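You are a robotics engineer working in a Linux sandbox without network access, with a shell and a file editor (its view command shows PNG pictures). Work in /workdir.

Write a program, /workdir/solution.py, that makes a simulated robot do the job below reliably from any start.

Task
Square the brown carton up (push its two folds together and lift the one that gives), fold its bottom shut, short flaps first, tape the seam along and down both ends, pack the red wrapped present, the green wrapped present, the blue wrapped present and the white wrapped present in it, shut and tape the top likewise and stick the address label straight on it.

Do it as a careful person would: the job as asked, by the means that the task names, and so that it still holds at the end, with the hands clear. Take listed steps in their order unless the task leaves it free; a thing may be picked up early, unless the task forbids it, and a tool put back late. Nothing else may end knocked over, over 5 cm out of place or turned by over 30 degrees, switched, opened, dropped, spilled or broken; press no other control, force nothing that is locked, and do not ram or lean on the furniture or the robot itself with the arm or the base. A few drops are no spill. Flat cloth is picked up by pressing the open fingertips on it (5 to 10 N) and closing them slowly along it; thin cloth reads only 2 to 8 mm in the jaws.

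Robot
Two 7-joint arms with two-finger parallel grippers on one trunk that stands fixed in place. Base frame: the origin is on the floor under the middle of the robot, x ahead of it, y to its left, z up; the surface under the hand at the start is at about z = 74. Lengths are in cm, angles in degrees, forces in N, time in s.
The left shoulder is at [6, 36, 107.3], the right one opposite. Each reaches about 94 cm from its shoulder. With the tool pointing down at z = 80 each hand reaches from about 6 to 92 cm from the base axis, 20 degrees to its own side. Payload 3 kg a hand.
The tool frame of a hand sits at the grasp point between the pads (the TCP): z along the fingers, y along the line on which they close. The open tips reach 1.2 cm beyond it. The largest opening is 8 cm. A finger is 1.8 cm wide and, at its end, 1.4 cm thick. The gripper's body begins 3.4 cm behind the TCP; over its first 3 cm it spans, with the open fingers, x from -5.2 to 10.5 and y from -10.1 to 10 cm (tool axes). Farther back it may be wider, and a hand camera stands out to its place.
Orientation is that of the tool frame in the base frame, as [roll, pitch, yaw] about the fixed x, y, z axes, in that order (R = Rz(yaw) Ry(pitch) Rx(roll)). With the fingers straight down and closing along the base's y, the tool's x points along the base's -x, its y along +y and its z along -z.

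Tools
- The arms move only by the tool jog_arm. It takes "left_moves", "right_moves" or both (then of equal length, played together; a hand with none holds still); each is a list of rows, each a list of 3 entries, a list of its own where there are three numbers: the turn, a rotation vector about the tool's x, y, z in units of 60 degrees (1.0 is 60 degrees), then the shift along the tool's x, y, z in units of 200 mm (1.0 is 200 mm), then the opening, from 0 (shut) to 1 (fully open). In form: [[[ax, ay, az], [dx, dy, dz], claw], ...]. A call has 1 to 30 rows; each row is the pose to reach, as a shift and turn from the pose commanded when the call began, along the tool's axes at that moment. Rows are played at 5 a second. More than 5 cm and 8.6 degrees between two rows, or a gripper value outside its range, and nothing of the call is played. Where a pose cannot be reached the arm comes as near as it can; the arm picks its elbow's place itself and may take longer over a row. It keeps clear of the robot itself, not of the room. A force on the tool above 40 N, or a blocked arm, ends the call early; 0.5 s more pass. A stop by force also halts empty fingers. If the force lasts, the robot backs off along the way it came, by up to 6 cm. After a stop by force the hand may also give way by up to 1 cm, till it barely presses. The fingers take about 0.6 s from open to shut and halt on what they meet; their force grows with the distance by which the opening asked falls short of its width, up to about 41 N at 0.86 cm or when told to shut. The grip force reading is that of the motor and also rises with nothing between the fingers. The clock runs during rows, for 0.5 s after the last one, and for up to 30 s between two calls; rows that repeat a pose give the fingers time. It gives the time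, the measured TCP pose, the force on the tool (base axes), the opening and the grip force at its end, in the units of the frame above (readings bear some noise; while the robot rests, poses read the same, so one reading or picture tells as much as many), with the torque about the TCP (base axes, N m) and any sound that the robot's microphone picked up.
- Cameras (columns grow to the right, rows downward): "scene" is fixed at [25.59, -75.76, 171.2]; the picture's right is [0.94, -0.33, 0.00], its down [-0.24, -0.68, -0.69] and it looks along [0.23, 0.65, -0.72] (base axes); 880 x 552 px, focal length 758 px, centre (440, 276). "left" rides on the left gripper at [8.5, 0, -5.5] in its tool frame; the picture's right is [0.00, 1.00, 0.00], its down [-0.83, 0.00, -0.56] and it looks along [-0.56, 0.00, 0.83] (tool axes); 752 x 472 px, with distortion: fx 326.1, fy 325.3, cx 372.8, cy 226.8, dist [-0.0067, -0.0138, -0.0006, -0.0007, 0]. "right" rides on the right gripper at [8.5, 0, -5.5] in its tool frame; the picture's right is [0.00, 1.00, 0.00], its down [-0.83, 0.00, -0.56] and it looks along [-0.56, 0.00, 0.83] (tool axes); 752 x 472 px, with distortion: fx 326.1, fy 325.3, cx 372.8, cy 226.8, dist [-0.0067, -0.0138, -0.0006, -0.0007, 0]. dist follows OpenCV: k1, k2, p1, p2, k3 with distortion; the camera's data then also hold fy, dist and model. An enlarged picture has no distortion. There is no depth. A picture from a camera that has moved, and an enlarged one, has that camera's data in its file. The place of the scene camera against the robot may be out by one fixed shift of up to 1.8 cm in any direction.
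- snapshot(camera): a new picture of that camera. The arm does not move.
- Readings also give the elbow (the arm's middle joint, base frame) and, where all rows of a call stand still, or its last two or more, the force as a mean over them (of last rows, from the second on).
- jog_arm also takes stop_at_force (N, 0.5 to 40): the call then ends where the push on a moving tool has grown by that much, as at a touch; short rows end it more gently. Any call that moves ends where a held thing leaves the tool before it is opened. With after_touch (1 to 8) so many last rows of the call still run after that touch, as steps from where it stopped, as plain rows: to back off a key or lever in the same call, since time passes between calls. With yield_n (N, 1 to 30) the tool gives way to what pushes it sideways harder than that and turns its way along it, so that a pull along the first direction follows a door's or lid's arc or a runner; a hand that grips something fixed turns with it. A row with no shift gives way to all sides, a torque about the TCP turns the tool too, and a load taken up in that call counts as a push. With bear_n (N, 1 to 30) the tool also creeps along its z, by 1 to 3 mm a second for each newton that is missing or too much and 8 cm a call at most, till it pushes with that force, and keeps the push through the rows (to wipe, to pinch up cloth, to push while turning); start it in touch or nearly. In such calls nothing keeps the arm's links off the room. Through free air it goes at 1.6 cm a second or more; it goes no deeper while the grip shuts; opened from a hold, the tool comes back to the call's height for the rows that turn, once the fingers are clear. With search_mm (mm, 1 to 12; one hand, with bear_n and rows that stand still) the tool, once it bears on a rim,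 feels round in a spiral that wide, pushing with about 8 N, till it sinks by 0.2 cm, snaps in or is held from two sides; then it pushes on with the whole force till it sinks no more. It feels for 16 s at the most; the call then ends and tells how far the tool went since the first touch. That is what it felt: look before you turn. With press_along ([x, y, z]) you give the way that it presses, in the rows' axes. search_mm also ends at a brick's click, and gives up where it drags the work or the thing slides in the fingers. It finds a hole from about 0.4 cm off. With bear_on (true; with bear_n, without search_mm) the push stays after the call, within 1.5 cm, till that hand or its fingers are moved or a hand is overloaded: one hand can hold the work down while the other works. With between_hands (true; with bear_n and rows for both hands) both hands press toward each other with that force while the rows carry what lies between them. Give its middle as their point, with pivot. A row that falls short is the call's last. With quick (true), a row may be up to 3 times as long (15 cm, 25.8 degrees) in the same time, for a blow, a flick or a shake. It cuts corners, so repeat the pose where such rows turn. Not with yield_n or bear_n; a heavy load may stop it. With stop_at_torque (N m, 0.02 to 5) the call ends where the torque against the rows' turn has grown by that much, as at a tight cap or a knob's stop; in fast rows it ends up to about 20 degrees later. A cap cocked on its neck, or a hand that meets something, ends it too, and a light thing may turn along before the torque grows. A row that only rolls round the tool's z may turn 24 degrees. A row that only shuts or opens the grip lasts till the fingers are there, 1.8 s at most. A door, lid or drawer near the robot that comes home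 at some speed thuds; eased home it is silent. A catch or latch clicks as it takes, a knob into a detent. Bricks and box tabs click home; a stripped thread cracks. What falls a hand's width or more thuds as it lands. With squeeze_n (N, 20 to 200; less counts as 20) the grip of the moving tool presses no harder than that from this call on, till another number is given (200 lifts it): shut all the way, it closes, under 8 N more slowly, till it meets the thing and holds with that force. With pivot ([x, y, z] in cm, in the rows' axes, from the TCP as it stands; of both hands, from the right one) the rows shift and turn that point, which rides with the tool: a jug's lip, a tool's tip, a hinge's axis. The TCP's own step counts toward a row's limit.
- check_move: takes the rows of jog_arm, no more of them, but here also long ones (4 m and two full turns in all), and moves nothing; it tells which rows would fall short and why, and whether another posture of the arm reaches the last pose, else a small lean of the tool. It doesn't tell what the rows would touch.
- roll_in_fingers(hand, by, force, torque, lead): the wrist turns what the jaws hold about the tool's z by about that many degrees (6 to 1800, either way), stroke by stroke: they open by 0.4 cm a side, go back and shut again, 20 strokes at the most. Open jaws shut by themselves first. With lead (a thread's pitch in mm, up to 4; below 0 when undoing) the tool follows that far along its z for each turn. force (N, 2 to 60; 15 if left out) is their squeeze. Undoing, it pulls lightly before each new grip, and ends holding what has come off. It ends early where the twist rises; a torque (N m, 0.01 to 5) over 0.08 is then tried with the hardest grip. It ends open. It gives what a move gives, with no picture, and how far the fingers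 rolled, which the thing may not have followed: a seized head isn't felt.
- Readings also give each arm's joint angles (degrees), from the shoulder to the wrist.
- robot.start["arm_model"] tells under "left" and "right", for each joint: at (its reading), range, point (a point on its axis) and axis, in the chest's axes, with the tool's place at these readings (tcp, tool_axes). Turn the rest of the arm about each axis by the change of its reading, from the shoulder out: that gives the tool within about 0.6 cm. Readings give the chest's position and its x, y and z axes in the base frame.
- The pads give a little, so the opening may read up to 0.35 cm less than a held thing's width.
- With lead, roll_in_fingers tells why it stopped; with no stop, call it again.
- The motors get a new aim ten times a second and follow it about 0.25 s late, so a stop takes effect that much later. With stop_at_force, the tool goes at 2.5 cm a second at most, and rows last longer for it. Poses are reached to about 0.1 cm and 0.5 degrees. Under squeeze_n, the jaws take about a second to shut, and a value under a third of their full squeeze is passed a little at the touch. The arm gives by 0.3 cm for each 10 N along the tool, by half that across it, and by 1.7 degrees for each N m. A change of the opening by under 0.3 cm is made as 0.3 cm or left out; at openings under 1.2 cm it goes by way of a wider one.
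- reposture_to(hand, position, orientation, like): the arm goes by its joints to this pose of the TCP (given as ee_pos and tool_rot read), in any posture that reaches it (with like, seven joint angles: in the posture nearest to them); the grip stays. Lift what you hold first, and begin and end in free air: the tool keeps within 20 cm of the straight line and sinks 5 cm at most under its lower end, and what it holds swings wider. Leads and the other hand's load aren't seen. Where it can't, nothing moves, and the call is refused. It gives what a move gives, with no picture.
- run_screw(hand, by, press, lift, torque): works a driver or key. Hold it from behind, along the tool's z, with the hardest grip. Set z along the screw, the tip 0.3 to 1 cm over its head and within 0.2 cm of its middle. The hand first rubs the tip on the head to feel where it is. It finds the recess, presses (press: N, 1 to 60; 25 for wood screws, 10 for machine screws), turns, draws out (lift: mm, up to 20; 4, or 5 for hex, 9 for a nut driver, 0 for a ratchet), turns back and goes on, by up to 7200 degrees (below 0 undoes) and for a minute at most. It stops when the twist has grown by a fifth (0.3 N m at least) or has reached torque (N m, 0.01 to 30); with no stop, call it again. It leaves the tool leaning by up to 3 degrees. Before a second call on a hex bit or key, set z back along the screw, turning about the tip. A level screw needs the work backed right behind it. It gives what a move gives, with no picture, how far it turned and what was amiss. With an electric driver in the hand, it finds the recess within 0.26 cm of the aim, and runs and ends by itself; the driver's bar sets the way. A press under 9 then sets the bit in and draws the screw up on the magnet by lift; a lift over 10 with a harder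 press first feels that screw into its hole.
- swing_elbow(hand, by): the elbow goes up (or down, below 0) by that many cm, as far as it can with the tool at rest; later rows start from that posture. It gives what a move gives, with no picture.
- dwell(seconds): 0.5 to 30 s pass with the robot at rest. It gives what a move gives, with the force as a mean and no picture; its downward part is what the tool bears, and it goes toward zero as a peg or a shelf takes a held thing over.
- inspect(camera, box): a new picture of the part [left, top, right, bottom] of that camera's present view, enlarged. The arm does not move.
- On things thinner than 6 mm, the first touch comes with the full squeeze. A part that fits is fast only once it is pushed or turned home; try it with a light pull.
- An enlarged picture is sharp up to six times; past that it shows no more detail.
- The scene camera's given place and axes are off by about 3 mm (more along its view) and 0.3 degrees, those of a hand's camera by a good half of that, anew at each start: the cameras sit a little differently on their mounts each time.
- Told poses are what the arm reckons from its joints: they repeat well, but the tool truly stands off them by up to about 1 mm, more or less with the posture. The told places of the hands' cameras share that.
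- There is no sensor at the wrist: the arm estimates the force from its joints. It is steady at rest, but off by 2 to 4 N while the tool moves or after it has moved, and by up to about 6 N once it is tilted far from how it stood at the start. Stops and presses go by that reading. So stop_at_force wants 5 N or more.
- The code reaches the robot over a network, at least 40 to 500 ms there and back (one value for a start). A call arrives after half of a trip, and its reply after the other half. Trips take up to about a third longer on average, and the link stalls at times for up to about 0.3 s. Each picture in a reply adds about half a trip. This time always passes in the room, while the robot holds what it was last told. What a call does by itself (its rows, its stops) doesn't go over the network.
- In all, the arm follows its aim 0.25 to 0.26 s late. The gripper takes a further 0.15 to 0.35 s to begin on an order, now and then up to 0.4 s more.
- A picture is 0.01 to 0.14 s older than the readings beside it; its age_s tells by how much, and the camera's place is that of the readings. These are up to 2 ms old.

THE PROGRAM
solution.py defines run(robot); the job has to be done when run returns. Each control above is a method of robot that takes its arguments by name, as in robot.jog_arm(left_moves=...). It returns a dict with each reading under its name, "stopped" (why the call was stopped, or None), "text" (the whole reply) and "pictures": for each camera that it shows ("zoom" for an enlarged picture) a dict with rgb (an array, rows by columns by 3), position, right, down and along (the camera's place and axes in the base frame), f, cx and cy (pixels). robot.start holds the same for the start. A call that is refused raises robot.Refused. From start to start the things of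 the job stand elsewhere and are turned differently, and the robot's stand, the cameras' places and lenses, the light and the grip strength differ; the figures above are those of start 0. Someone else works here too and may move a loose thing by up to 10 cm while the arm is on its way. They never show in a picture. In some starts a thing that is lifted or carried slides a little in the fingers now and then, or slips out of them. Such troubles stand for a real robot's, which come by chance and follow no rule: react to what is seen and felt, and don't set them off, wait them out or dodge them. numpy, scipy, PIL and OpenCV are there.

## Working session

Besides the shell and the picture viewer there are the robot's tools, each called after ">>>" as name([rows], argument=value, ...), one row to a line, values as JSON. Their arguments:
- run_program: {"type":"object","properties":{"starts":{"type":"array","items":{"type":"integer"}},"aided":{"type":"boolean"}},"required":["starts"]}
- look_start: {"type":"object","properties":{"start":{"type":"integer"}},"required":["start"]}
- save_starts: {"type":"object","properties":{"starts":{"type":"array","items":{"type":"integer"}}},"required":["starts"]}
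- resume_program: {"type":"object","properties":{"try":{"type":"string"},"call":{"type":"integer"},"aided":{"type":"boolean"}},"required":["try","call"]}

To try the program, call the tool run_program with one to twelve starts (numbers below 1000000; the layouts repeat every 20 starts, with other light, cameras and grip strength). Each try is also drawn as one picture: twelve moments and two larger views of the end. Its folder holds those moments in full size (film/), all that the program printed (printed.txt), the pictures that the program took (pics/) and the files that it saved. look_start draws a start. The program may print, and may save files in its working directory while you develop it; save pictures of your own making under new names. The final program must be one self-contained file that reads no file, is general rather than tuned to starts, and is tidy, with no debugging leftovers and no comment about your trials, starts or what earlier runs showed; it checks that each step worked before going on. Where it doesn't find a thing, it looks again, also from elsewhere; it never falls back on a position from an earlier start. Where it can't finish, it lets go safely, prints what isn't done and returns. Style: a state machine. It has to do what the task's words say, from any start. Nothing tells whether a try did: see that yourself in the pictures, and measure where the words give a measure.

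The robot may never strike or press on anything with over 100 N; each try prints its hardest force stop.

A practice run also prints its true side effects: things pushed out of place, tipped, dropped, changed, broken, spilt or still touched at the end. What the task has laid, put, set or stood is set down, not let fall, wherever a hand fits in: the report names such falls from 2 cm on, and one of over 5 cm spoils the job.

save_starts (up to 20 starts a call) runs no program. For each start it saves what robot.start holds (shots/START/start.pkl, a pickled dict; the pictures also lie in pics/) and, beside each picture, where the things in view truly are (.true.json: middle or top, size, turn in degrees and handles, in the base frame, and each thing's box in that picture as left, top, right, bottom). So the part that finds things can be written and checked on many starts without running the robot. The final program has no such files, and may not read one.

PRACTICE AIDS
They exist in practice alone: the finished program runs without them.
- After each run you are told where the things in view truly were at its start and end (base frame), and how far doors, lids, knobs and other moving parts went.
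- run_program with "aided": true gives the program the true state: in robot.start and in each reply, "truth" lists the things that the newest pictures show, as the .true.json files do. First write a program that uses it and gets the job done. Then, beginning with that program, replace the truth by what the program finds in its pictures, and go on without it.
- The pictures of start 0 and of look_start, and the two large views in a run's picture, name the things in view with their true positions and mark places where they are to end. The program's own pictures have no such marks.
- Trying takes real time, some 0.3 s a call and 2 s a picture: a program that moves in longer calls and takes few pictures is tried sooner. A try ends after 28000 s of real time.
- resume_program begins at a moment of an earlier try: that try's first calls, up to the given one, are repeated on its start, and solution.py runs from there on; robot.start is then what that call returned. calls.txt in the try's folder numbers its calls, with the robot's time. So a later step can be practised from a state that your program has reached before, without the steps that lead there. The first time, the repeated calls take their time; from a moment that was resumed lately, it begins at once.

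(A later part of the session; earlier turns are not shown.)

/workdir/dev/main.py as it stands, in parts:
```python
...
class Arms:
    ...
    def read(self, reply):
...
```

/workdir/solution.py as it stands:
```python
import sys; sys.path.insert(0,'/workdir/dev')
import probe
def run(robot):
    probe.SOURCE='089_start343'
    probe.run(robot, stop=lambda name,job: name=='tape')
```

```bash
cd /workdir && cp dev/main_084.py solution.py && cat runs/094_start343/brief.txt | cut -c1-220
```

```text
>fetch_gun #326 t644 
 #331 carton [60.3,-0.4,0.5] z84 sh-12 L[40,40] S[96,95] m0.66 | err [1.2,0.1,0.0] -0.5 th87 [40,39,88,88]
 #344 fallen [77.6,-4.6,78.8] x[-0.27,-0.89,0.38] z[0.96,-0.29,0.0] true ([77.8, -4.6, 78.9], -106.0, 90) [338, 341, 344] 3s
TROUBLE #344 fetch_gun the tape gun is out of reach
>look_again #344 t666 
>fetch_gun #344 t666 
 #349 carton [60.6,-0.3,0.6] z84 sh-13 L[40,40] S[98,96] m0.65 | err [1.5,0.1,0.0] -0.4 th87 [40,39,88,88]
 #362 fallen [77.8,-4.7,79.1] x[-0.27,-0.88,0.4] z[0.96,-0.22,0.16] true ([77.8, -4.6, 78.9], -106.0, 90) [356, 359, 362] 2s
TROUBLE #368 fetch_gun the tape gun had to be moved
>look_again #370 t731 
>fetch_gun #370 t731 
 #374 carton [58.4,-7.3,-34.2] z84 sh-7 L[40,26] S[98,96] m0.81 | err [-0.3,-0.1,0.0] -0.2 th87 [40,24,88,88]
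 #387 fallen [77.6,-31.9,78.8] x[-0.26,-0.89,0.38] z[0.96,-0.29,-0.02] true ([77.8, -31.8, 78.9], -106.0, 90) [381, 384, 387] 3s
TROUBLE #393 fetch_gun the tape gun had to be moved
>look_again #395 t782 
>fetch_gun #395 t782 
 #399 carton [58.5,-7.2,-34.1] z84 sh-6 L[42,25] S[98,96] m0.78 | err [-0.3,0.1,0.0] -0.1 th87 [40,24,88,88]
 #412 fallen [66.4,-26.9,77.1] x[-0.48,-0.88,0.04] z[0.06,0.02,1.0] true ([66.8, -26.8, 76.9], -118.0, 0) [406, 409, 412] 4s
TROUBLE #417 fetch_gun the tape gun had to be moved
>look_again #419 t837 
>fetch_gun #419 t837 
 #423 carton [58.5,-7.2,-34.0] z84 sh-6 L[42,25] S[98,96] m0.77 | err [-0.3,0.1,0.0] -0.0 th87 [40,24,88,88]
 #438 fallen [57.0,-41.2,76.9] x[-0.48,-0.88,0.03] z[0.01,0.02,1.0] true ([57.2, -41.2, 76.9], -119.0, 0) [430, 434, 438] 4s
 #442 fallen [57.0,-41.2,77.0] x[-0.48,-0.88,0.04] z[0.02,0.03,1.0] true ([57.2, -41.2, 76.9], -119.0, 0) [430, 434, 438, 442] 0s
TROUBLE #453 fetch_gun the tape gun had to be moved
>look_again #453 t912 
>fetch_gun #453 t912 
 #459 carton [58.5,-7.2,-34.3] z84 sh-6 L[42,25] S[98,96] m0.77 | err [-0.2,0.1,0.0] -0.3 th87 [40,24,88,88]
 #474 fallen [71.4,-31.9,77.0] x[0.96,-0.26,0.0] z[-0.01,-0.02,1.0] true ([71.4, -32.1, 76.9], -15.0, 0) [466, 470, 474] 4s
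>look_again #474 t938 
 #480 carton [58.5,-7.2,-34.2] z84 sh-6 L[42,25] S[98,96] m0.82 | err [-0.3,0.1,0.0] -0.2 th87 [40,24,88,88]
>fold_long_flaps #480 t949 
#484 ['fold_long_flaps:1548'] l[-10,5,32]
#485 ['fold_long_flaps:1549'] l[-11,6,32]
#486 ['fold_long_flaps:1550'] l[-11,6,32]
#487 gap 2.1 box-f1
#487 ['fold_long_flaps:1552'] l[-11,6,32]
#493 gap 1.5 box-box
#494 gap 1.3 
#496 gap 1.8 
 #502 carton [58.7,-7.0,-34.1] z84 sh-6 L[43,40] S[87,88] m0.83 | err [-0.2,0.1,0.0] -0.1 th88 [40,40,88,88]
>hold_flaps_shut #502 t1000 
 #507 carton [58.4,-6.9,-34.7] z84 sh-3 L[90,90] S[90,90] m0.89 | err [-0.5,0.1,0.0] -0.7 th88 [90,90,90,90]
>take_gun #507 t1010 
>tape #514 t1024 
END #514 t1024 real678 elbow38/58 margin(13, 'rJ7#343') done8
```

View /workdir/runs/094_start343/film.png

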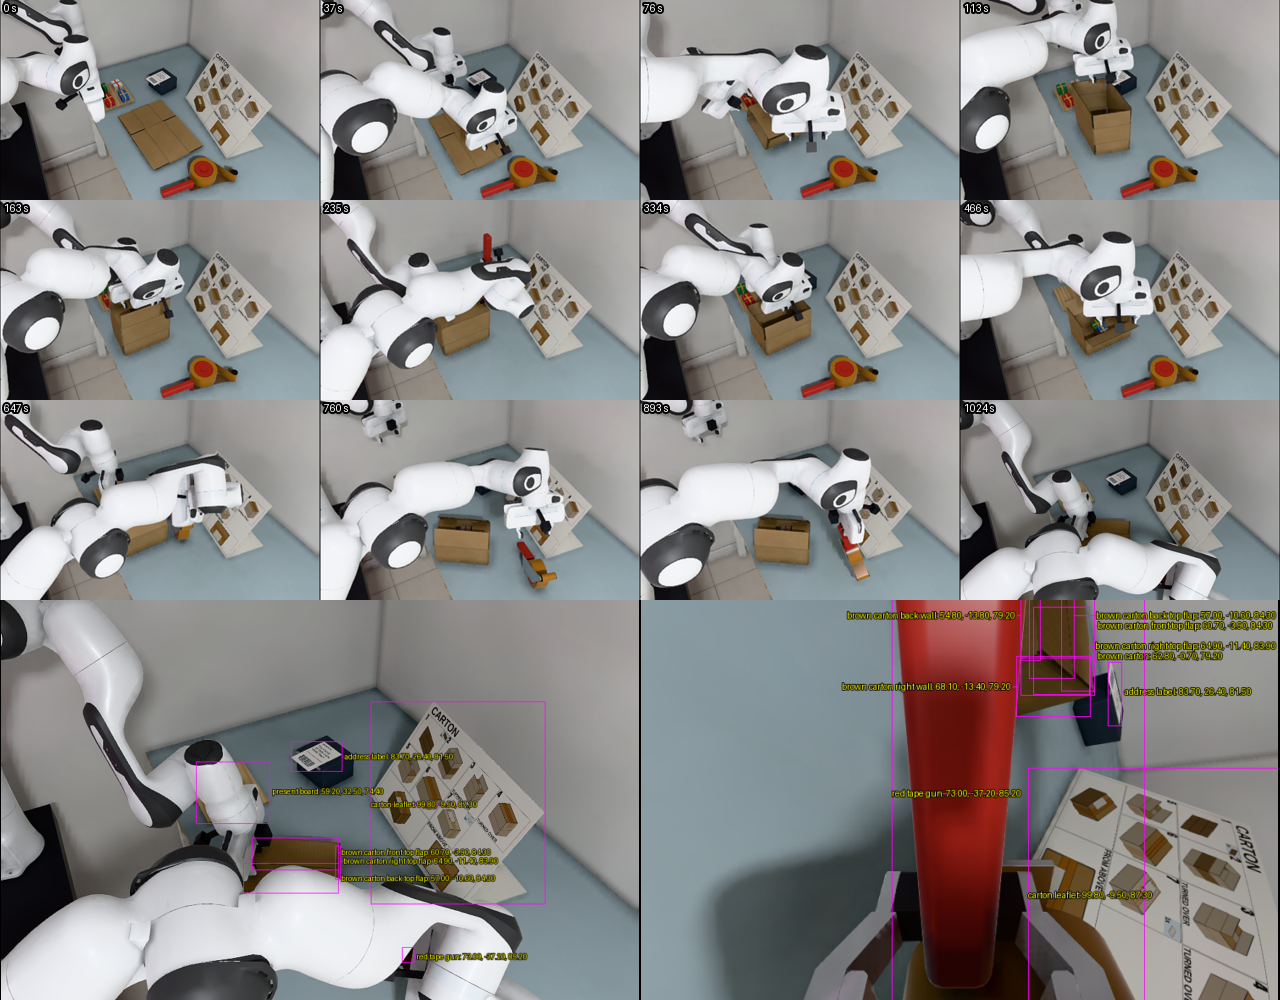

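```bash
cd /workdir && awk 'length>120{print FILENAME": "FNR}' dev/main.py; python3 -m pyflakes dev/main.py 2>&1 | head; grep -nE "open\(|pickle|truth|/workdir|import " dev/main.py; grep -niE "start [0-9]|trial|earlier run|try [0-9]|TODO|debug" dev/main.py; grep -n "print(" dev/main.py
python3 - <<'EOF'
import ast,re
src=open('/workdir/dev/main.py').read(); t=ast.parse(src)
names=[n.name for n in ast.walk(t) if isinstance(n,(ast.FunctionDef,ast.ClassDef))]
for n in t.body:
    if isinstance(n,ast.Assign):
        for g in n.targets:
            names+= [e.id for e in ast.walk(g) if isinstance(e,ast.Name)]
print('unused:',[n for n in set(names) if not n.startswith('__') and len(re.findall(r'\b'+n+r'\b',src))<2])
EOF
diff <(cat dev/main_084.py) dev/main.py | grep -c '^[<>]'; sed -n 1,30p dev/main.py
```

```text
python3.13: No module named pyflakes
2:from collections import Counter, namedtuple
3:from contextlib import contextmanager, suppress
4:from copy import copy
6:import cv2
7:import numpy as np
8:from scipy.spatial.transform import Rotation
2145:        print(f'{state.__name__}: {reason}')
2159:                print(f'letting go: {trouble}')
2184:        print('Not done: ' + ', '.join(left_over) if left_over else 'All done.')
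unused: []
185
"""Square, tape, pack and label a carton with two arms. Units: cm, degrees, N."""
from collections import Counter, namedtuple
from contextlib import contextmanager, suppress
from copy import copy

import cv2
import numpy as np
from scipy.spatial.transform import Rotation

LEFT, RIGHT = HANDS = ('left', 'right')
X, Y, Z = np.eye(3)
TABLE = 74.0


# ---------------------------------------------------------------- geometry

def vec(*values):
    return np.array(values, float)


def unit(v):
    return np.asarray(v, float) / np.linalg.norm(v)


def sin(angle):
    return np.sin(np.radians(angle))


def cos(angle):
    return np.cos(np.radians(angle))
```

```bash
cd /workdir && diff dev/main_089.py dev/main.py
```

```text
436c436
< def fit_gun(views, pose_of, starts, steps):
---
> def fit_gun(views, carton, pose_of, starts, steps):
441c441,442
<         layers = np.dstack([0 * red, np.maximum(red, np.minimum(warm, -0.3)), 0.3 * np.minimum(warm, -red)])
---
>         tape = np.minimum(np.minimum(warm, -red), ~view.cover(carton.solids()))
>         layers = np.dstack([0 * red, np.maximum(red, np.minimum(warm, -0.3)), 0.3 * tape])
457c458
<              for start in sorted(starts, key=lambda start: score(pose_of(start, zero)))[-8:]]
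---
>              for start in sorted(starts, key=lambda start: score(pose_of(start, zero)))[-16:]]
463c464
< def find_fallen_gun(views, guess=None):
---
> def find_fallen_gun(views, carton, guess=None):
471c472
<         tool(middle, rot(Z, yaw) @ rot(Y, pitch) @ rot(X, roll), offset=vec(x, -1, 0)) for x in (-8, -2)
---
>         tool(middle, rot(Z, yaw) @ rot(Y, pitch) @ rot(X, roll), offset=vec(x, -1, 0)) for x in (-8, -2, 3)
475,476c476,478
<         return start @ tool(p[:3] - 4 * X, Rotation.from_rotvec(np.radians(p[3:])).as_matrix(), offset=-4 * X)
<     gun, match = fit_gun(views, pose_of, starts, (2, 2, 2, 20, 10, 10))
---
>         pose = start @ tool(p[:3] - 4 * X, Rotation.from_rotvec(np.radians(p[3:])).as_matrix(), offset=-4 * X)
>         return pose.up(max(TABLE - (pose @ GUN_ROLL)[:, 2].min(), 0))
>     gun, match = fit_gun(views, carton, pose_of, starts, (2, 2, 2, 20, 10, 10))
727c729
< EASY_REACH = (36, 73)
---
> EASY_REACH, FULL_REACH = (36, 73), (0, 76)
878,879c880,881
< def gun_raised(share):
<     """In the frame in which the gun lies: raised about its nose and rolled, so that it does not sag in the jaws."""
---
> def gun_raised(place, share):
>     """The gun's frame, raised from this place about its nose and rolled so that it does not sag in the jaws."""
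881c883,884
<     return tool(nose + np.hypot(*R[:2, 2]) * Z, R, offset=nose)
---
>     raised = place @ tool(nose + np.hypot(*R[:2, 2]) * Z, R, offset=nose)
>     return within_reach(RIGHT, raised @ GUN_GRIP, FULL_REACH) @ GUN_GRIP.inv()
927c930
< def squeeze_wall(side, z, turn, gap, yaw=0):
---
> def squeeze_wall(side, z, turn, gap, yaw=0, left_ahead=0):
929c932
<     tilt, carton = 15 * cos(turn), Pose([0, 0, z], rot(Z, yaw) @ rot(Y, turn))
---
>     tilt, carton = 15 * cos(turn), Pose([left_ahead * (side > 0), 0, z], rot(Z, yaw) @ rot(Y, turn))
1223,1224c1226,1228
<             self.move(**{hand: self.aim[hand].moved(-6 * aim.R[:, 2])}, stop_at_force=15)
<             self.move(**{hand: self.aim[hand].at_least(height)}, step=1.5)
---
>             back = within_reach(hand, self.aim[hand].moved(-6 * aim.R[:, 2]), FULL_REACH)
>             self.move(**{hand: back}, stop_at_force=15)
>             self.move(**{hand: within_reach(hand, self.aim[hand].at_least(height), FULL_REACH)}, step=1.5)
1437c1441
<         flat, preload = self.flat, 0.72 + 0.05 * self.setbacks['square']
---
>         flat, preload = self.flat, 0.95 + 0.05 * self.setbacks['square']
1442c1446
<         arms.move(left=[flat @ fold_lifted(angle, preload) for angle in sweep(0, 35, step=1.5)])
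---
>         arms.move(left=[flat @ fold_lifted(angle, preload - angle / 80) for angle in sweep(0, 35, step=1.5)])
1599c1603
<         arms.move(right=[gun @ gun_raised(share) @ GUN_GRIP for share in np.linspace(0, 1, 11)])
---
>         arms.move(right=[gun_raised(gun, share) @ GUN_GRIP for share in np.linspace(0, 1, 11)])
1630c1634
<             gun = find_fallen_gun(views)
---
>             gun = find_fallen_gun(views, self.carton)
1637a1642,1643
>         with suppress(Trouble):  # the gun may have pushed the carton, or may hide it
>             self.measure(self.carton)
1654c1660,1663
<             self.pull_gun(gun)
---
>             way = scene.pull_for(gun, self.carton)
>             rocks = abs(gun.R[2, 2]) < 0.5 and abs(gun.R[:, 2] @ unit(way)) < 0.5
>             shift_gun = self.push_gun if rocks and self.setbacks['fetch_gun'] % 3 < 2 else self.pull_gun
>             shift_gun(gun, way)
1673,1676c1682,1683
<     def pull_gun(self, gun):
<         """Press on its roll and draw it along."""
<         arms, way = self.arms, self.scene.pull_for(gun, self.carton)
< 
---
>     def come_to_roll(self, gun, offset, way, *parts):
>         """Come over a pose at the roll, clear of these parts of the gun, from which the hand can go that way."""
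1678c1685
<             return [on_gun_roll(gun, *option).moved(shift) for shift in (0 * Z, 8 * Z, way)]
---
>             return [on_gun_roll(gun, *option).moved(offset + shift) for shift in (0 * Z, 8 * Z, way)]
1681c1688
<                    if clearances(cloud(hand_at(on_gun_roll(gun, yaw, *lean))), [(gun, GUN_TIP)]) > 0.5]
---
>                    if clearances(cloud(hand_at(poses(yaw, *lean)[0])), [(gun, part) for part in parts]).min() > 0.5]
1685a1693,1697
>         return touch
> 
>     def pull_gun(self, gun, way):
>         """Press on its roll and draw it along."""
>         arms, touch = self.arms, self.come_to_roll(gun, 0 * Z, way, GUN_TIP)
1689a1702,1708
>     def push_gun(self, gun, way):
>         """Drawn lengthwise on its edge it would only rock, so the fingers push its roll from behind."""
>         arms, stroke = self.arms, way + 3 * unit(way)
>         touch = self.come_to_roll(gun, -8.5 * unit(way) - 3.3 * Z, stroke, GUN_TIP, GUN_ROLL)
>         arms.move(right=touch, step=0.3, stop_at_force=7)
>         arms.move(right=arms.aim[RIGHT].moved(stroke), step=0.5, stop_at_force=15)
> 
1694c1713
<         gun = find_fallen_gun(views + [arms.look(RIGHT, self.clutter())], gun) or gun
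---
>         gun = find_fallen_gun(views + [arms.look(RIGHT, self.clutter())], self.carton, gun) or gun
1800,1801c1819,1820
<         self.carry_gun(gun.moved(frame.R @ aside), home @ gun_raised(1).up(2.5))
<         arms.move(right=[home @ gun_raised(share).up(0.3) @ self.gun_grip for share in np.linspace(1, 0, 11)], step=1.2,
---
>         self.carry_gun(gun.moved(frame.R @ aside), gun_raised(home, 1).up(2.5))
>         arms.move(right=[gun_raised(home, share).up(0.3) @ self.gun_grip for share in np.linspace(1, 0, 11)], step=1.2,
1818c1837
<         arms, axis = self.arms, self.carton.frame.at_height(0)
---
>         arms, axis, clear = self.arms, self.carton.frame.at_height(0), self.clear_height()
1822,1823c1841,1845
<         arms.travel(self.clear_height(), **{hand: axis @ squeeze_wall(sign, FLIP_GRIP_Z + 14, 0, 4)
<                                             for hand, sign in SIGN.items()})
---
>         # Up high the left wrist keeps away from its shoulder, or the elbow would swing back to the wall.
>         ahead = max(37 - np.linalg.norm(axis @ squeeze_wall(1, clear, 0, 4) @ WRIST - SHOULDER[LEFT]), 0)
>         above = {hand: axis @ squeeze_wall(sign, FLIP_GRIP_Z + 14, 0, 4, 0, ahead) for hand, sign in SIGN.items()}
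>         arms.travel(clear, left=Pose(above[LEFT].at_least(clear).p, arms.aim[LEFT].R, 8))
>         arms.travel(clear, **above)
1834c1856
<         squeeze((FLIP_END_Z + 6, 180, 2), (FLIP_END_Z + 22, 180, 6), (FLIP_END_Z + 22, 90, 6))
---
>         squeeze((FLIP_END_Z + 6, 180, 2), *((FLIP_END_Z + 22, turn, 6, 0, ahead) for turn in (180, 90)))
```

```bash
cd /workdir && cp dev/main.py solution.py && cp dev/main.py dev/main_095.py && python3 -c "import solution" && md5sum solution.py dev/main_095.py
```

```text
e86fbdd15418dc47a412d5b5d2bd89c7  solution.py
e86fbdd15418dc47a412d5b5d2bd89c7  dev/main_095.py
```

>>> run_program(starts=[354,355,356,357,358,359,360,361,362,363,364,365], aided=false)

```text
start 354: the program ran to its end; ended at 764 s after 392 calls; force stops 0; side effects: none; picture: runs/095_start354/film.png
truly, at the start (base frame, cm): brown carton middle [54.5, -5.8, 74.2], turned -65.0 degrees; wrapped present middle [42.8, 34.8, 76.5], turned 37.0 degrees; brown carton inside top [50.5, -7.7, 81.8], turned -65.0 degrees; wrapped present middle [51.1, 40.4, 76.7], turned 30.0 degrees; wrapped present middle [47.5, 27.8, 76.2], turned 32.0 degrees; wrapped present middle [55.8, 33.5, 76.4], turned 39.0 degrees; address label middle [72.1, 29.7, 81.5], turned -88.0 degrees; brown carton left bottom flap middle [45.3, -6.3, 74.8], turned to 0.0 degrees (shut 90.0, open 0.0); present board middle [49.3, 34.1, 74.4], turned 34.0 degrees; brown carton front bottom flap middle [46.5, -9.6, 74.2], turned to 0.0 degrees (shut 90.0, open 0.0); brown carton left wall middle [53.0, -2.6, 74.8], turned to 2.0 degrees (shut 90.0, open 0.0); label feeder middle [74.7, 29.8, 77.7], turned -88.0 degrees; brown carton left top flap middle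 [60.7, 1.0, 74.8], turned to 0.0 degrees (shut 90.0, open 0.0); brown carton back bottom flap middle [52.9, -23.2, 75.1], turned to 0.0 degrees (shut 90.0, open 0.0); brown carton front top flap middle [62.5, -2.0, 74.2], turned to 0.0 degrees (shut 90.0, open 0.0); brown carton back wall middle [60.9, -19.4, 75.1], turned to 178.0 degrees (shut 90.0, open 0.0)
truly, at the end (base frame, cm): brown carton middle [53.0, 14.6, 79.2], turned 6.0 degrees; address label middle [53.3, 10.5, 84.5], turned -84.0 degrees; brown carton front top flap middle [53.3, 10.8, 84.3], turned to 90.2 degrees (shut 90.0, open 0.0); brown carton back top flap middle [54.7, 3.2, 84.3], turned to 90.2 degrees (shut 90.0, open 0.0); brown carton left top flap middle [46.7, 6.4, 83.9], turned to 89.9 degrees (shut 90.0, open 0.0); brown carton right top flap middle [61.4, 7.5, 83.9], turned to 89.9 degrees (shut 90.0, open 0.0); brown carton back wall middle [55.1, -0.6, 79.2], turned to 92.5 degrees (shut 90.0, open 0.0); brown carton left wall middle [42.9, 5.9, 79.2], turned to 87.5 degrees (shut 90.0, open 0.0); brown carton right wall middle [65.1, 8.0, 79.2], turned to 87.5 degrees (shut 90.0, open 0.0); red tape gun middle [60.1, -41.0, 76.9], turned -9.0 degrees; carton leaflet middle [87.6, -2.1, 87.3], turned -84.0 degrees; present board middle [49.3, 34.1, 74.4], turned 34.0 degrees; label feeder middle [74.7, 29.8, 77.7], turned -88.0 degrees
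truly, parts that move: brown carton left bottom flap turns from 90 (shut) to 0 (open) degrees: 0 at the start, 0 to 119.9 on the way, 89.7 at the end; brown carton front bottom flap turns from 90 (shut) to 0 (open) degrees: 0 at the start, -2.8 to 90.3 on the way, 90 at the end; brown carton left wall turns from 90 (shut) to 0 (open) degrees: 2 at the start, 2 to 134.7 on the way, 87.5 at the end; brown carton left top flap turns from 90 (shut) to 0 (open) degrees: 0 at the start, 0 to 116.8 on the way, 89.9 at the end; brown carton back bottom flap turns from 90 (shut) to 0 (open) degrees: 0 at the start, -11.3 to 90.3 on the way, 90 at the end; brown carton front top flap turns from 90 (shut) to 0 (open) degrees: 0 at the start, -125.8 to 90.3 on the way, 90.2 at the end; brown carton back wall turns from 90 (shut) to 0 (open) degrees: 178 at the start, 45.3 to 178 on the way, 92.5 at the end; brown carton back top flap turns from 90 (shut) to 0 (open) degrees: 0 at the start, -124.3 to 90.3 on the way, 90.2 at the end
All done.

start 355: the program ran to its end; ended at 926 s after 493 calls; force stops 0; side effects: none; picture: runs/095_start355/film.png
truly, at the start (base frame, cm): brown carton middle [51.2, -1.4, 74.2], turned -86.0 degrees; wrapped present middle [43.1, 30.4, 76.5], turned -36.0 degrees; brown carton inside top [46.7, -1.7, 81.8], turned -86.0 degrees; wrapped present middle [50.8, 24.1, 76.7], turned -43.0 degrees; wrapped present middle [37.8, 23.9, 76.2], turned -41.0 degrees; wrapped present middle [45.5, 17.6, 76.4], turned -34.0 degrees; address label middle [66.8, 27.5, 81.5], turned -85.0 degrees; brown carton back top flap middle [61.0, -15.8, 75.1], turned to 0.0 degrees (shut 90.0, open 0.0); brown carton back wall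 middle [52.2, -16.4, 75.1], turned to 178.0 degrees (shut 90.0, open 0.0); brown carton right top flap middle [60.9, -19.3, 74.4], turned to -0.0 degrees (shut 90.0, open 0.0); brown carton back bottom flap middle [43.3, -16.9, 75.1], turned to 0.0 degrees (shut 90.0, open 0.0); brown carton right bottom flap middle [43.9, -20.4, 74.4], turned to -0.0 degrees (shut 90.0, open 0.0); present board middle [44.3, 24.0, 74.4], turned -39.0 degrees; red tape gun middle [50.7, -34.9, 76.9], turned 5.0 degrees; brown carton front top flap middle [60.0, -0.8, 74.2], turned to 0.0 degrees (shut 90.0, open 0.0); label feeder middle [69.4, 27.7, 77.7], turned -85.0 degrees
truly, at the end (base frame, cm): brown carton middle [45.0, -5.9, 79.2], turned 29.0 degrees; wrapped present middle [51.0, -15.1, 79.1], turned -62.0 degrees; wrapped present middle [47.6, -8.7, 79.7], turned -60.0 degrees; address label middle [66.8, 27.5, 81.5], turned -85.0 degrees; brown carton front top flap middle [46.2, -8.0, 87.3], turned to 39.1 degrees (shut 90.0, open 0.0); brown carton back top flap middle [51.8, -16.9, 87.2], turned to 39.9 degrees (shut 90.0, open 0.0); brown carton left top flap middle [42.4, -15.8, 84.0], turned to 88.5 degrees (shut 90.0, open 0.0); red tape gun middle [55.8, -34.7, 76.9], turned -41.0 degrees; brown carton right top flap middle [55.5, -9.1, 84.0], turned to 88.5 degrees (shut 90.0, open 0.0); brown carton back wall middle [52.9, -19.0, 79.2], turned to 92.6 degrees (shut 90.0, open 0.0); brown carton left wall middle [39.2, -17.8, 79.2], turned to 87.4 degrees (shut 90.0, open 0.0); brown carton right wall middle [58.8, -7.1, 79.2], turned to 87.4 degrees (shut 90.0, open 0.0); present board middle [44.3, 24.0, 74.4], turned -39.0 degrees; label feeder middle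 [69.4, 27.7, 77.7], turned -85.0 degrees; carton leaflet middle [84.7, -5.1, 87.3], turned -74.0 degrees
truly, parts that move: brown carton back top flap turns from 90 (shut) to 0 (open) degrees: 0 at the start, -123.8 to 90.3 on the way, 39.9 at the end; brown carton back wall turns from 90 (shut) to 0 (open) degrees: 178 at the start, 45.8 to 178 on the way, 92.6 at the end; brown carton right top flap turns from 90 (shut) to 0 (open) degrees: -0 at the start, -0 to 119 on the way, 88.5 at the end; brown carton back bottom flap turns from 90 (shut) to 0 (open) degrees: 0 at the start, -14.6 to 90.3 on the way, 90 at the end; brown carton right bottom flap turns from 90 (shut) to 0 (open) degrees: -0 at the start, -0 to 119.4 on the way, 89.7 at the end; brown carton front top flap turns from 90 (shut) to 0 (open) degrees: 0 at the start, -125.9 to 90.3 on the way, 39.1 at the end; brown carton left top flap turns from 90 (shut) to 0 (open) degrees: 0 at the start, -0.6 to 118.9 on the way, 88.5 at the end; brown carton left wall turns from 90 (shut) to 0 (open) degrees: 2 at the start, 2 to 134.2 on the way, 87.4 at the end
tape: stopped in row 9 (right hand): the held thing left the tool
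take_gun: stopped in row 10 (right hand): the held thing left the tool
take_gun: right hand out of reach, approached as far as the arm can
letting go: left hand out of reach, approached as far as the arm can
take_gun: right hand out of reach, approached as far as the arm can
letting go: left hand out of reach, approached as far as the arm can
take_gun: right hand out of reach, approached as far as the arm can
letting go: stopped in row 1 (left hand): the arm was blocked (hand on the other arm)
Not done: tape the top, put the tape gun back, stick the label on

start 356: the program ran to its end; ended at 812 s after 428 calls; force stops 0; side effects: none; picture: runs/095_start356/film.png
truly, at the start (base frame, cm): brown carton middle [54.8, -0.2, 74.2], turned -108.0 degrees; wrapped present middle [52.2, 27.2, 76.5], turned -132.0 degrees; brown carton inside top [50.6, 1.1, 81.8], turned -108.0 degrees; wrapped present middle [45.0, 20.1, 76.7], turned -139.0 degrees; wrapped present middle [46.3, 33.1, 76.2], turned -137.0 degrees; wrapped present middle [39.1, 26.1, 76.4], turned -130.0 degrees; address label middle [65.6, 25.5, 81.5], turned -95.0 degrees; present board middle [45.6, 26.6, 74.4], turned -135.0 degrees; brown carton back top flap middle [58.8, -17.2, 75.1], turned to 0.0 degrees (shut 90.0, open 0.0); brown carton right top flap middle [57.3, -20.4, 74.4], turned to -0.0 degrees (shut 90.0, open 0.0); brown carton back wall middle [50.3, -14.5, 75.1], turned to 178.0 degrees (shut 90.0, open 0.0); brown carton front top flap middle [63.3, -2.9, 74.2], turned to 0.0 degrees (shut 90.0, open 0.0); brown carton left top flap middle [64.0, 0.5, 74.8], turned to 0.0 degrees (shut 90.0, open 0.0); brown carton right wall middle [49.2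, -17.9, 74.4], turned to 2.0 degrees (shut 90.0, open 0.0); label feeder middle [68.2, 25.2, 77.7], turned -95.0 degrees; carton leaflet middle [86.9, -0.6, 87.3], turned -88.0 degrees
truly, at the end (base frame, cm): brown carton middle [48.3, -11.2, 79.2], turned 21.0 degrees; address label middle [49.8, -15.0, 84.5], turned -70.0 degrees; brown carton front top flap middle [49.7, -14.8, 84.3], turned to 90.1 degrees (shut 90.0, open 0.0); brown carton right top flap middle [58.3, -15.8, 83.9], turned to 89.8 degrees (shut 90.0, open 0.0); brown carton back top flap middle [53.0, -21.8, 84.3], turned to 90.1 degrees (shut 90.0, open 0.0); brown carton left top flap middle [44.4, -20.7, 83.9], turned to 89.8 degrees (shut 90.0, open 0.0); brown carton right wall middle [61.8, -14.3, 79.2], turned to 87.4 degrees (shut 90.0, open 0.0); red tape gun middle [58.1, -45.0, 76.9], turned 17.0 degrees; brown carton left wall middle [40.9, -22.2, 79.2], turned to 87.4 degrees (shut 90.0, open 0.0); brown carton back wall middle [54.4, -25.3, 79.2], turned to 92.6 degrees (shut 90.0, open 0.0); label feeder middle [68.2, 25.2, 77.7], turned -95.0 degrees; present board middle [45.6, 26.6, 74.4], turned -135.0 degrees; carton leaflet middle [86.9, -0.6, 87.3], turned -88.0 degrees
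truly, parts that move: brown carton back top flap turns from 90 (shut) to 0 (open) degrees: 0 at the start, -124.6 to 90.3 on the way, 90.1 at the end; brown carton right top flap turns from 90 (shut) to 0 (open) degrees: -0 at the start, -0 to 117.2 on the way, 89.8 at the end; brown carton back wall turns from 90 (shut) to 0 (open) degrees: 178 at the start, 45 to 178 on the way, 92.6 at the end; brown carton front top flap turns from 90 (shut) to 0 (open) degrees: 0 at the start, -126 to 90.3 on the way, 90.1 at the end; brown carton left top flap turns from 90 (shut) to 0 (open) degrees: 0 at the start, -0.9 to 119.9 on the way, 89.8 at the end; brown carton right wall turns from 90 (shut) to 0 (open) degrees: 2 at the start, 2 to 135 on the way, 87.4 at the end; brown carton left bottom flap turns from 90 (shut) to 0 (open) degrees: 0 at the start, 0 to 119.6 on the way, 89.7 at the end; brown carton left wall turns from 90 (shut) to 0 (open) degrees: 2 at the start, 2 to 135 on the way, 87.4 at the end
All done.

start 357: the program ran to its end; ended at 866 s after 412 calls; force stops 0; side effects: none; picture: runs/095_start357/film.png
truly, at the start (base frame, cm): brown carton middle [45.2, -5.3, 74.2], turned -79.0 degrees; wrapped present middle [30.7, 26.1, 76.5], turned 63.0 degrees; brown carton inside top [40.8, -6.2, 81.8], turned -79.0 degrees; wrapped present middle [35.6, 34.7, 76.7], turned 56.0 degrees; wrapped present middle [38.0, 21.9, 76.2], turned 58.0 degrees; wrapped present middle [42.9, 30.6, 76.4], turned 65.0 degrees; address label middle [59.5, 28.8, 81.5], turned -80.0 degrees; brown carton left wall middle [44.5, -1.9, 74.8], turned to 2.0 degrees (shut 90.0, open 0.0); brown carton left top flap middle [52.9, -0.3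, 74.8], turned to 0.0 degrees (shut 90.0, open 0.0); brown carton front top flap middle [53.9, -3.6, 74.2], turned to 0.0 degrees (shut 90.0, open 0.0); brown carton left bottom flap middle [36.2, -3.5, 74.8], turned to 0.0 degrees (shut 90.0, open 0.0); brown carton front bottom flap middle [36.5, -7.0, 74.2], turned to 0.0 degrees (shut 90.0, open 0.0); brown carton back wall middle [48.1, -20.1, 75.1], turned to 178.0 degrees (shut 90.0, open 0.0); brown carton back top flap middle [56.8, -18.4, 75.1], turned to 0.0 degrees (shut 90.0, open 0.0); label feeder middle [62.1, 29.3, 77.7], turned -80.0 degrees; brown carton back bottom flap middle [39.3, -21.8, 75.1], turned to 0.0 degrees (shut 90.0, open 0.0)
truly, at the end (base frame, cm): brown carton middle [44.9, -7.6, 79.2], turned 21.0 degrees; address label middle [46.1, -11.1, 84.5], turned -68.0 degrees; brown carton front top flap middle [46.3, -11.2, 84.3], turned to 90.2 degrees (shut 90.0, open 0.0); brown carton right top flap middle [54.9, -12.2, 83.9], turned to 89.9 degrees (shut 90.0, open 0.0); brown carton back top flap middle [49.6, -18.1, 84.3], turned to 90.2 degrees (shut 90.0, open 0.0); brown carton left top flap middle [41.0, -17.1, 83.9], turned to 89.9 degrees (shut 90.0, open 0.0); brown carton right wall middle [58.4, -10.7, 79.2], turned to 87.4 degrees (shut 90.0, open 0.0); red tape gun middle [42.7, -40.0, 76.9], turned 12.0 degrees; brown carton left wall middle [37.5, -18.6, 79.2], turned to 87.4 degrees (shut 90.0, open 0.0); brown carton back wall middle [51.0, -21.7, 79.2], turned to 92.6 degrees (shut 90.0, open 0.0); carton leaflet middle [78.7, -2.1, 87.3], turned -73.0 degrees
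truly, parts that move: brown carton left wall turns from 90 (shut) to 0 (open) degrees: 2 at the start, 2 to 135 on the way, 87.4 at the end; brown carton left top flap turns from 90 (shut) to 0 (open) degrees: 0 at the start, -0.4 to 119.7 on the way, 89.9 at the end; brown carton front top flap turns from 90 (shut) to 0 (open) degrees: 0 at the start, -126.6 to 90.3 on the way, 90.2 at the end; brown carton left bottom flap turns from 90 (shut) to 0 (open) degrees: 0 at the start, 0 to 119.9 on the way, 89.7 at the end; brown carton front bottom flap turns from 90 (shut) to 0 (open) degrees: 0 at the start, -2.3 to 90.3 on the way, 90 at the end; brown carton back wall turns from 90 (shut) to 0 (open) degrees: 178 at the start, 45.1 to 178 on the way, 92.6 at the end; brown carton back top flap turns from 90 (shut) to 0 (open) degrees: 0 at the start, -125.3 to 90.3 on the way, 90.2 at the end; brown carton back bottom flap turns from 90 (shut) to 0 (open) degrees: 0 at the start, -14.2 to 90.3 on the way, 90 at the end
pack: stopped in row 4 (left hand): the held thing left the tool
All done.

start 358: the program ran to its end; ended at 853 s after 385 calls; force stops 0; side effects: none; picture: runs/095_start358/film.png
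truly, at the start (base frame, cm): brown carton middle [51.5, -1.0, 74.2], turned -90.0 degrees; wrapped present middle [41.5, 24.5, 76.5], turned 91.0 degrees; brown carton inside top [47.0, -1.0, 81.8], turned -90.0 degrees; wrapped present middle [41.9, 34.5, 76.7], turned 84.0 degrees; wrapped present middle [49.9, 24.2, 76.2], turned 86.0 degrees; wrapped present middle [50.3, 34.2, 76.4], turned 93.0 degrees; address label middle [65.4, 24.5, 81.5], turned -90.0 degrees; brown carton back top flap middle [60.4, -16.0, 75.1], turned to 0.0 degrees (shut 90.0, open 0.0); brown carton right top flap middle [60.0, -19.5, 74.4], turned to -0.0 degrees (shut 90.0, open 0.0); brown carton back wall middle [51.5, -16.0, 75.1], turned to 178.0 degrees (shut 90.0, open 0.0); brown carton right wall middle [51.5, -19.5, 74.4], turned to 2.0 degrees (shut 90.0, open 0.0); brown carton front top flap middle [60.4, -1.0, 74.2], turned to 0.0 degrees (shut 90.0, open 0.0); brown carton left top flap middle [60.0, 2.5, 74.8], turned to 0.0 degrees (shut 90.0, open 0.0); brown carton back bottom flap middle [42.6, -16.0, 75.1], turned to 0.0 degrees (shut 90.0, open 0.0); brown carton left wall middle [51.5, 2.5, 74.8], turned to 2.0 degrees (shut 90.0, open 0.0); brown carton right bottom flap middle [43.0, -19.5, 74.4], turned to -0.0 degrees (shut 90.0, open 0.0)
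truly, at the end (base frame, cm): brown carton middle [51.8, 9.8, 79.2], turned 1.0 degrees; address label middle [51.6, 5.9, 84.5], turned -89.0 degrees; brown carton front top flap middle [51.8, 6.0, 84.3], turned to 90.2 degrees (shut 90.0, open 0.0); brown carton back top flap middle [52.6, -1.8, 84.3], turned to 90.2 degrees (shut 90.0, open 0.0); brown carton left top flap middle [44.8, 2.2, 83.9], turned to 89.9 degrees (shut 90.0, open 0.0); brown carton right top flap middle [59.6, 2.0, 83.9], turned to 89.9 degrees (shut 90.0, open 0.0); brown carton back wall middle [52.6, -5.6, 79.2], turned to 92.6 degrees (shut 90.0, open 0.0); brown carton left wall middle [41.0, 2.0, 79.2], turned to 87.4 degrees (shut 90.0, open 0.0); brown carton right wall middle [63.4, 2.2, 79.2], turned to 87.4 degrees (shut 90.0, open 0.0); red tape gun middle [54.1, -38.3, 76.9], turned 10.0 degrees; label feeder middle [68.0, 24.5, 77.7], turned -90.0 degrees; carton leaflet middle [84.5, -3.5, 87.3], turned -90.0 degrees; present board middle [45.9, 29.3, 74.4], turned 88.0 degrees
truly, parts that move: brown carton back top flap turns from 90 (shut) to 0 (open) degrees: 0 at the start, -125.4 to 90.3 on the way, 90.2 at the end; brown carton right top flap turns from 90 (shut) to 0 (open) degrees: -0 at the start, -0 to 119.1 on the way, 89.9 at the end; brown carton back wall turns from 90 (shut) to 0 (open) degrees: 178 at the start, 45.2 to 178 on the way, 92.6 at the end; brown carton right wall turns from 90 (shut) to 0 (open) degrees: 2 at the start, 2 to 134.8 on the way, 87.4 at the end; brown carton front top flap turns from 90 (shut) to 0 (open) degrees: 0 at the start, -125.9 to 90.3 on the way, 90.2 at the end; brown carton left top flap turns from 90 (shut) to 0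 (open) degrees: 0 at the start, 0 to 117.7 on the way, 89.9 at the end; brown carton back bottom flap turns from 90 (shut) to 0 (open) degrees: 0 at the start, -11.8 to 90.3 on the way, 90 at the end; brown carton left wall turns from 90 (shut) to 0 (open) degrees: 2 at the start, 2 to 134.8 on the way, 87.4 at the end
All done.

start 359: the program ran to its end; ended at 910 s after 411 calls; force stops 0; side effects: none; picture: runs/095_start359/film.png
truly, at the start (base frame, cm): brown carton middle [54.8, -0.8, 74.2], turned -91.0 degrees; wrapped present middle [42.2, 24.0, 76.5], turned 131.0 degrees; brown carton inside top [50.3, -0.7, 81.8], turned -91.0 degrees; wrapped present middle [36.0, 31.9, 76.7], turned 124.0 degrees; wrapped present middle [48.8, 29.2, 76.2], turned 126.0 degrees; wrapped present middle [42.6, 37.1, 76.4], turned 133.0 degrees; address label middle [67.4, 21.2, 81.5], turned -101.0 degrees; brown carton front bottom flap middle [45.9, -0.6, 74.2], turned to 0.0 degrees (shut 90.0, open 0.0); brown carton back bottom flap middle [45.5, -15.6, 75.1], turned to 0.0 degrees (shut 90.0, open 0.0); brown carton left bottom flap middle [46.4, 2.9, 74.8], turned to 0.0 degrees (shut 90.0, open 0.0); brown carton right bottom flap middle [45.9, -19.1, 74.4], turned to -0.0 degrees (shut 90.0, open 0.0); brown carton back wall middle [54.4, -15.8, 75.1], turned to 178.0 degrees (shut 90.0, open 0.0); brown carton left wall middle [54.8, 2.7, 74.8], turned to 2.0 degrees (shut 90.0, open 0.0); present board middle [42.4, 30.6, 74.4], turned 128.0 degrees; label feeder middle [69.9, 20.7, 77.7], turned -101.0 degrees; brown carton right wall middle [54.3, -19.3, 74.4], turned to 2.0 degrees (shut 90.0, open 0.0)
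truly, at the end (base frame, cm): brown carton middle [50.0, 11.1, 79.2], turned 1.0 degrees; address label middle [49.7, 7.2, 84.5], turned -89.0 degrees; brown carton front top flap middle [50.1, 7.3, 84.3], turned to 90.3 degrees (shut 90.0, open 0.0); brown carton back top flap middle [50.8, -0.4, 84.3], turned to 90.2 degrees (shut 90.0, open 0.0); brown carton left top flap middle [43.1, 3.6, 83.9], turned to 90.0 degrees (shut 90.0, open 0.0); brown carton right top flap middle [57.8, 3.4, 83.9], turned to 90.0 degrees (shut 90.0, open 0.0); brown carton back wall middle [50.8, -4.2, 79.2], turned to 92.6 degrees (shut 90.0, open 0.0); brown carton left wall middle [39.3, 3.3, 79.2], turned to 87.4 degrees (shut 90.0, open 0.0); brown carton right wall middle [61.6, 3.6, 79.2], turned to 87.4 degrees (shut 90.0, open 0.0); brown carton back bottom flap middle [50.8, -0.4, 74.2], turned to 90.0 degrees (shut 90.0, open 0.0); label feeder middle [69.9, 20.7, 77.7], turned -101.0 degrees; present board middle [42.4, 30.6, 74.4], turned 128.0 degrees; carton leaflet middle [83.6, -9.9, 87.3], turned -99.0 degrees; red tape gun middle [57.4, -47.4, 76.9], turned -12.0 degrees
truly, parts that move: brown carton front bottom flap turns from 90 (shut) to 0 (open) degrees: 0 at the start, -4.1 to 90.3 on the way, 90 at the end; brown carton back bottom flap turns from 90 (shut) to 0 (open) degrees: 0 at the start, -16.8 to 90.3 on the way, 90 at the end; brown carton left bottom flap turns from 90 (shut) to 0 (open) degrees: 0 at the start, 0 to 118.9 on the way, 89.7 at the end; brown carton right bottom flap turns from 90 (shut) to 0 (open) degrees: -0 at the start, -0 to 119.7 on the way, 89.7 at the end; brown carton back wall turns from 90 (shut) to 0 (open) degrees: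 178 at the start, 45 to 178 on the way, 92.6 at the end; brown carton left wall turns from 90 (shut) to 0 (open) degrees: 2 at the start, 2 to 135 on the way, 87.4 at the end; brown carton right wall turns from 90 (shut) to 0 (open) degrees: 2 at the start, 2 to 135 on the way, 87.4 at the end; brown carton back top flap turns from 90 (shut) to 0 (open) degrees: 0 at the start, -125.7 to 90.3 on the way, 90.2 at the end
All done.

start 360: the program ran to its end; ended at 798 s after 405 calls; force stops 0; side effects: none; picture: runs/095_start360/film.png
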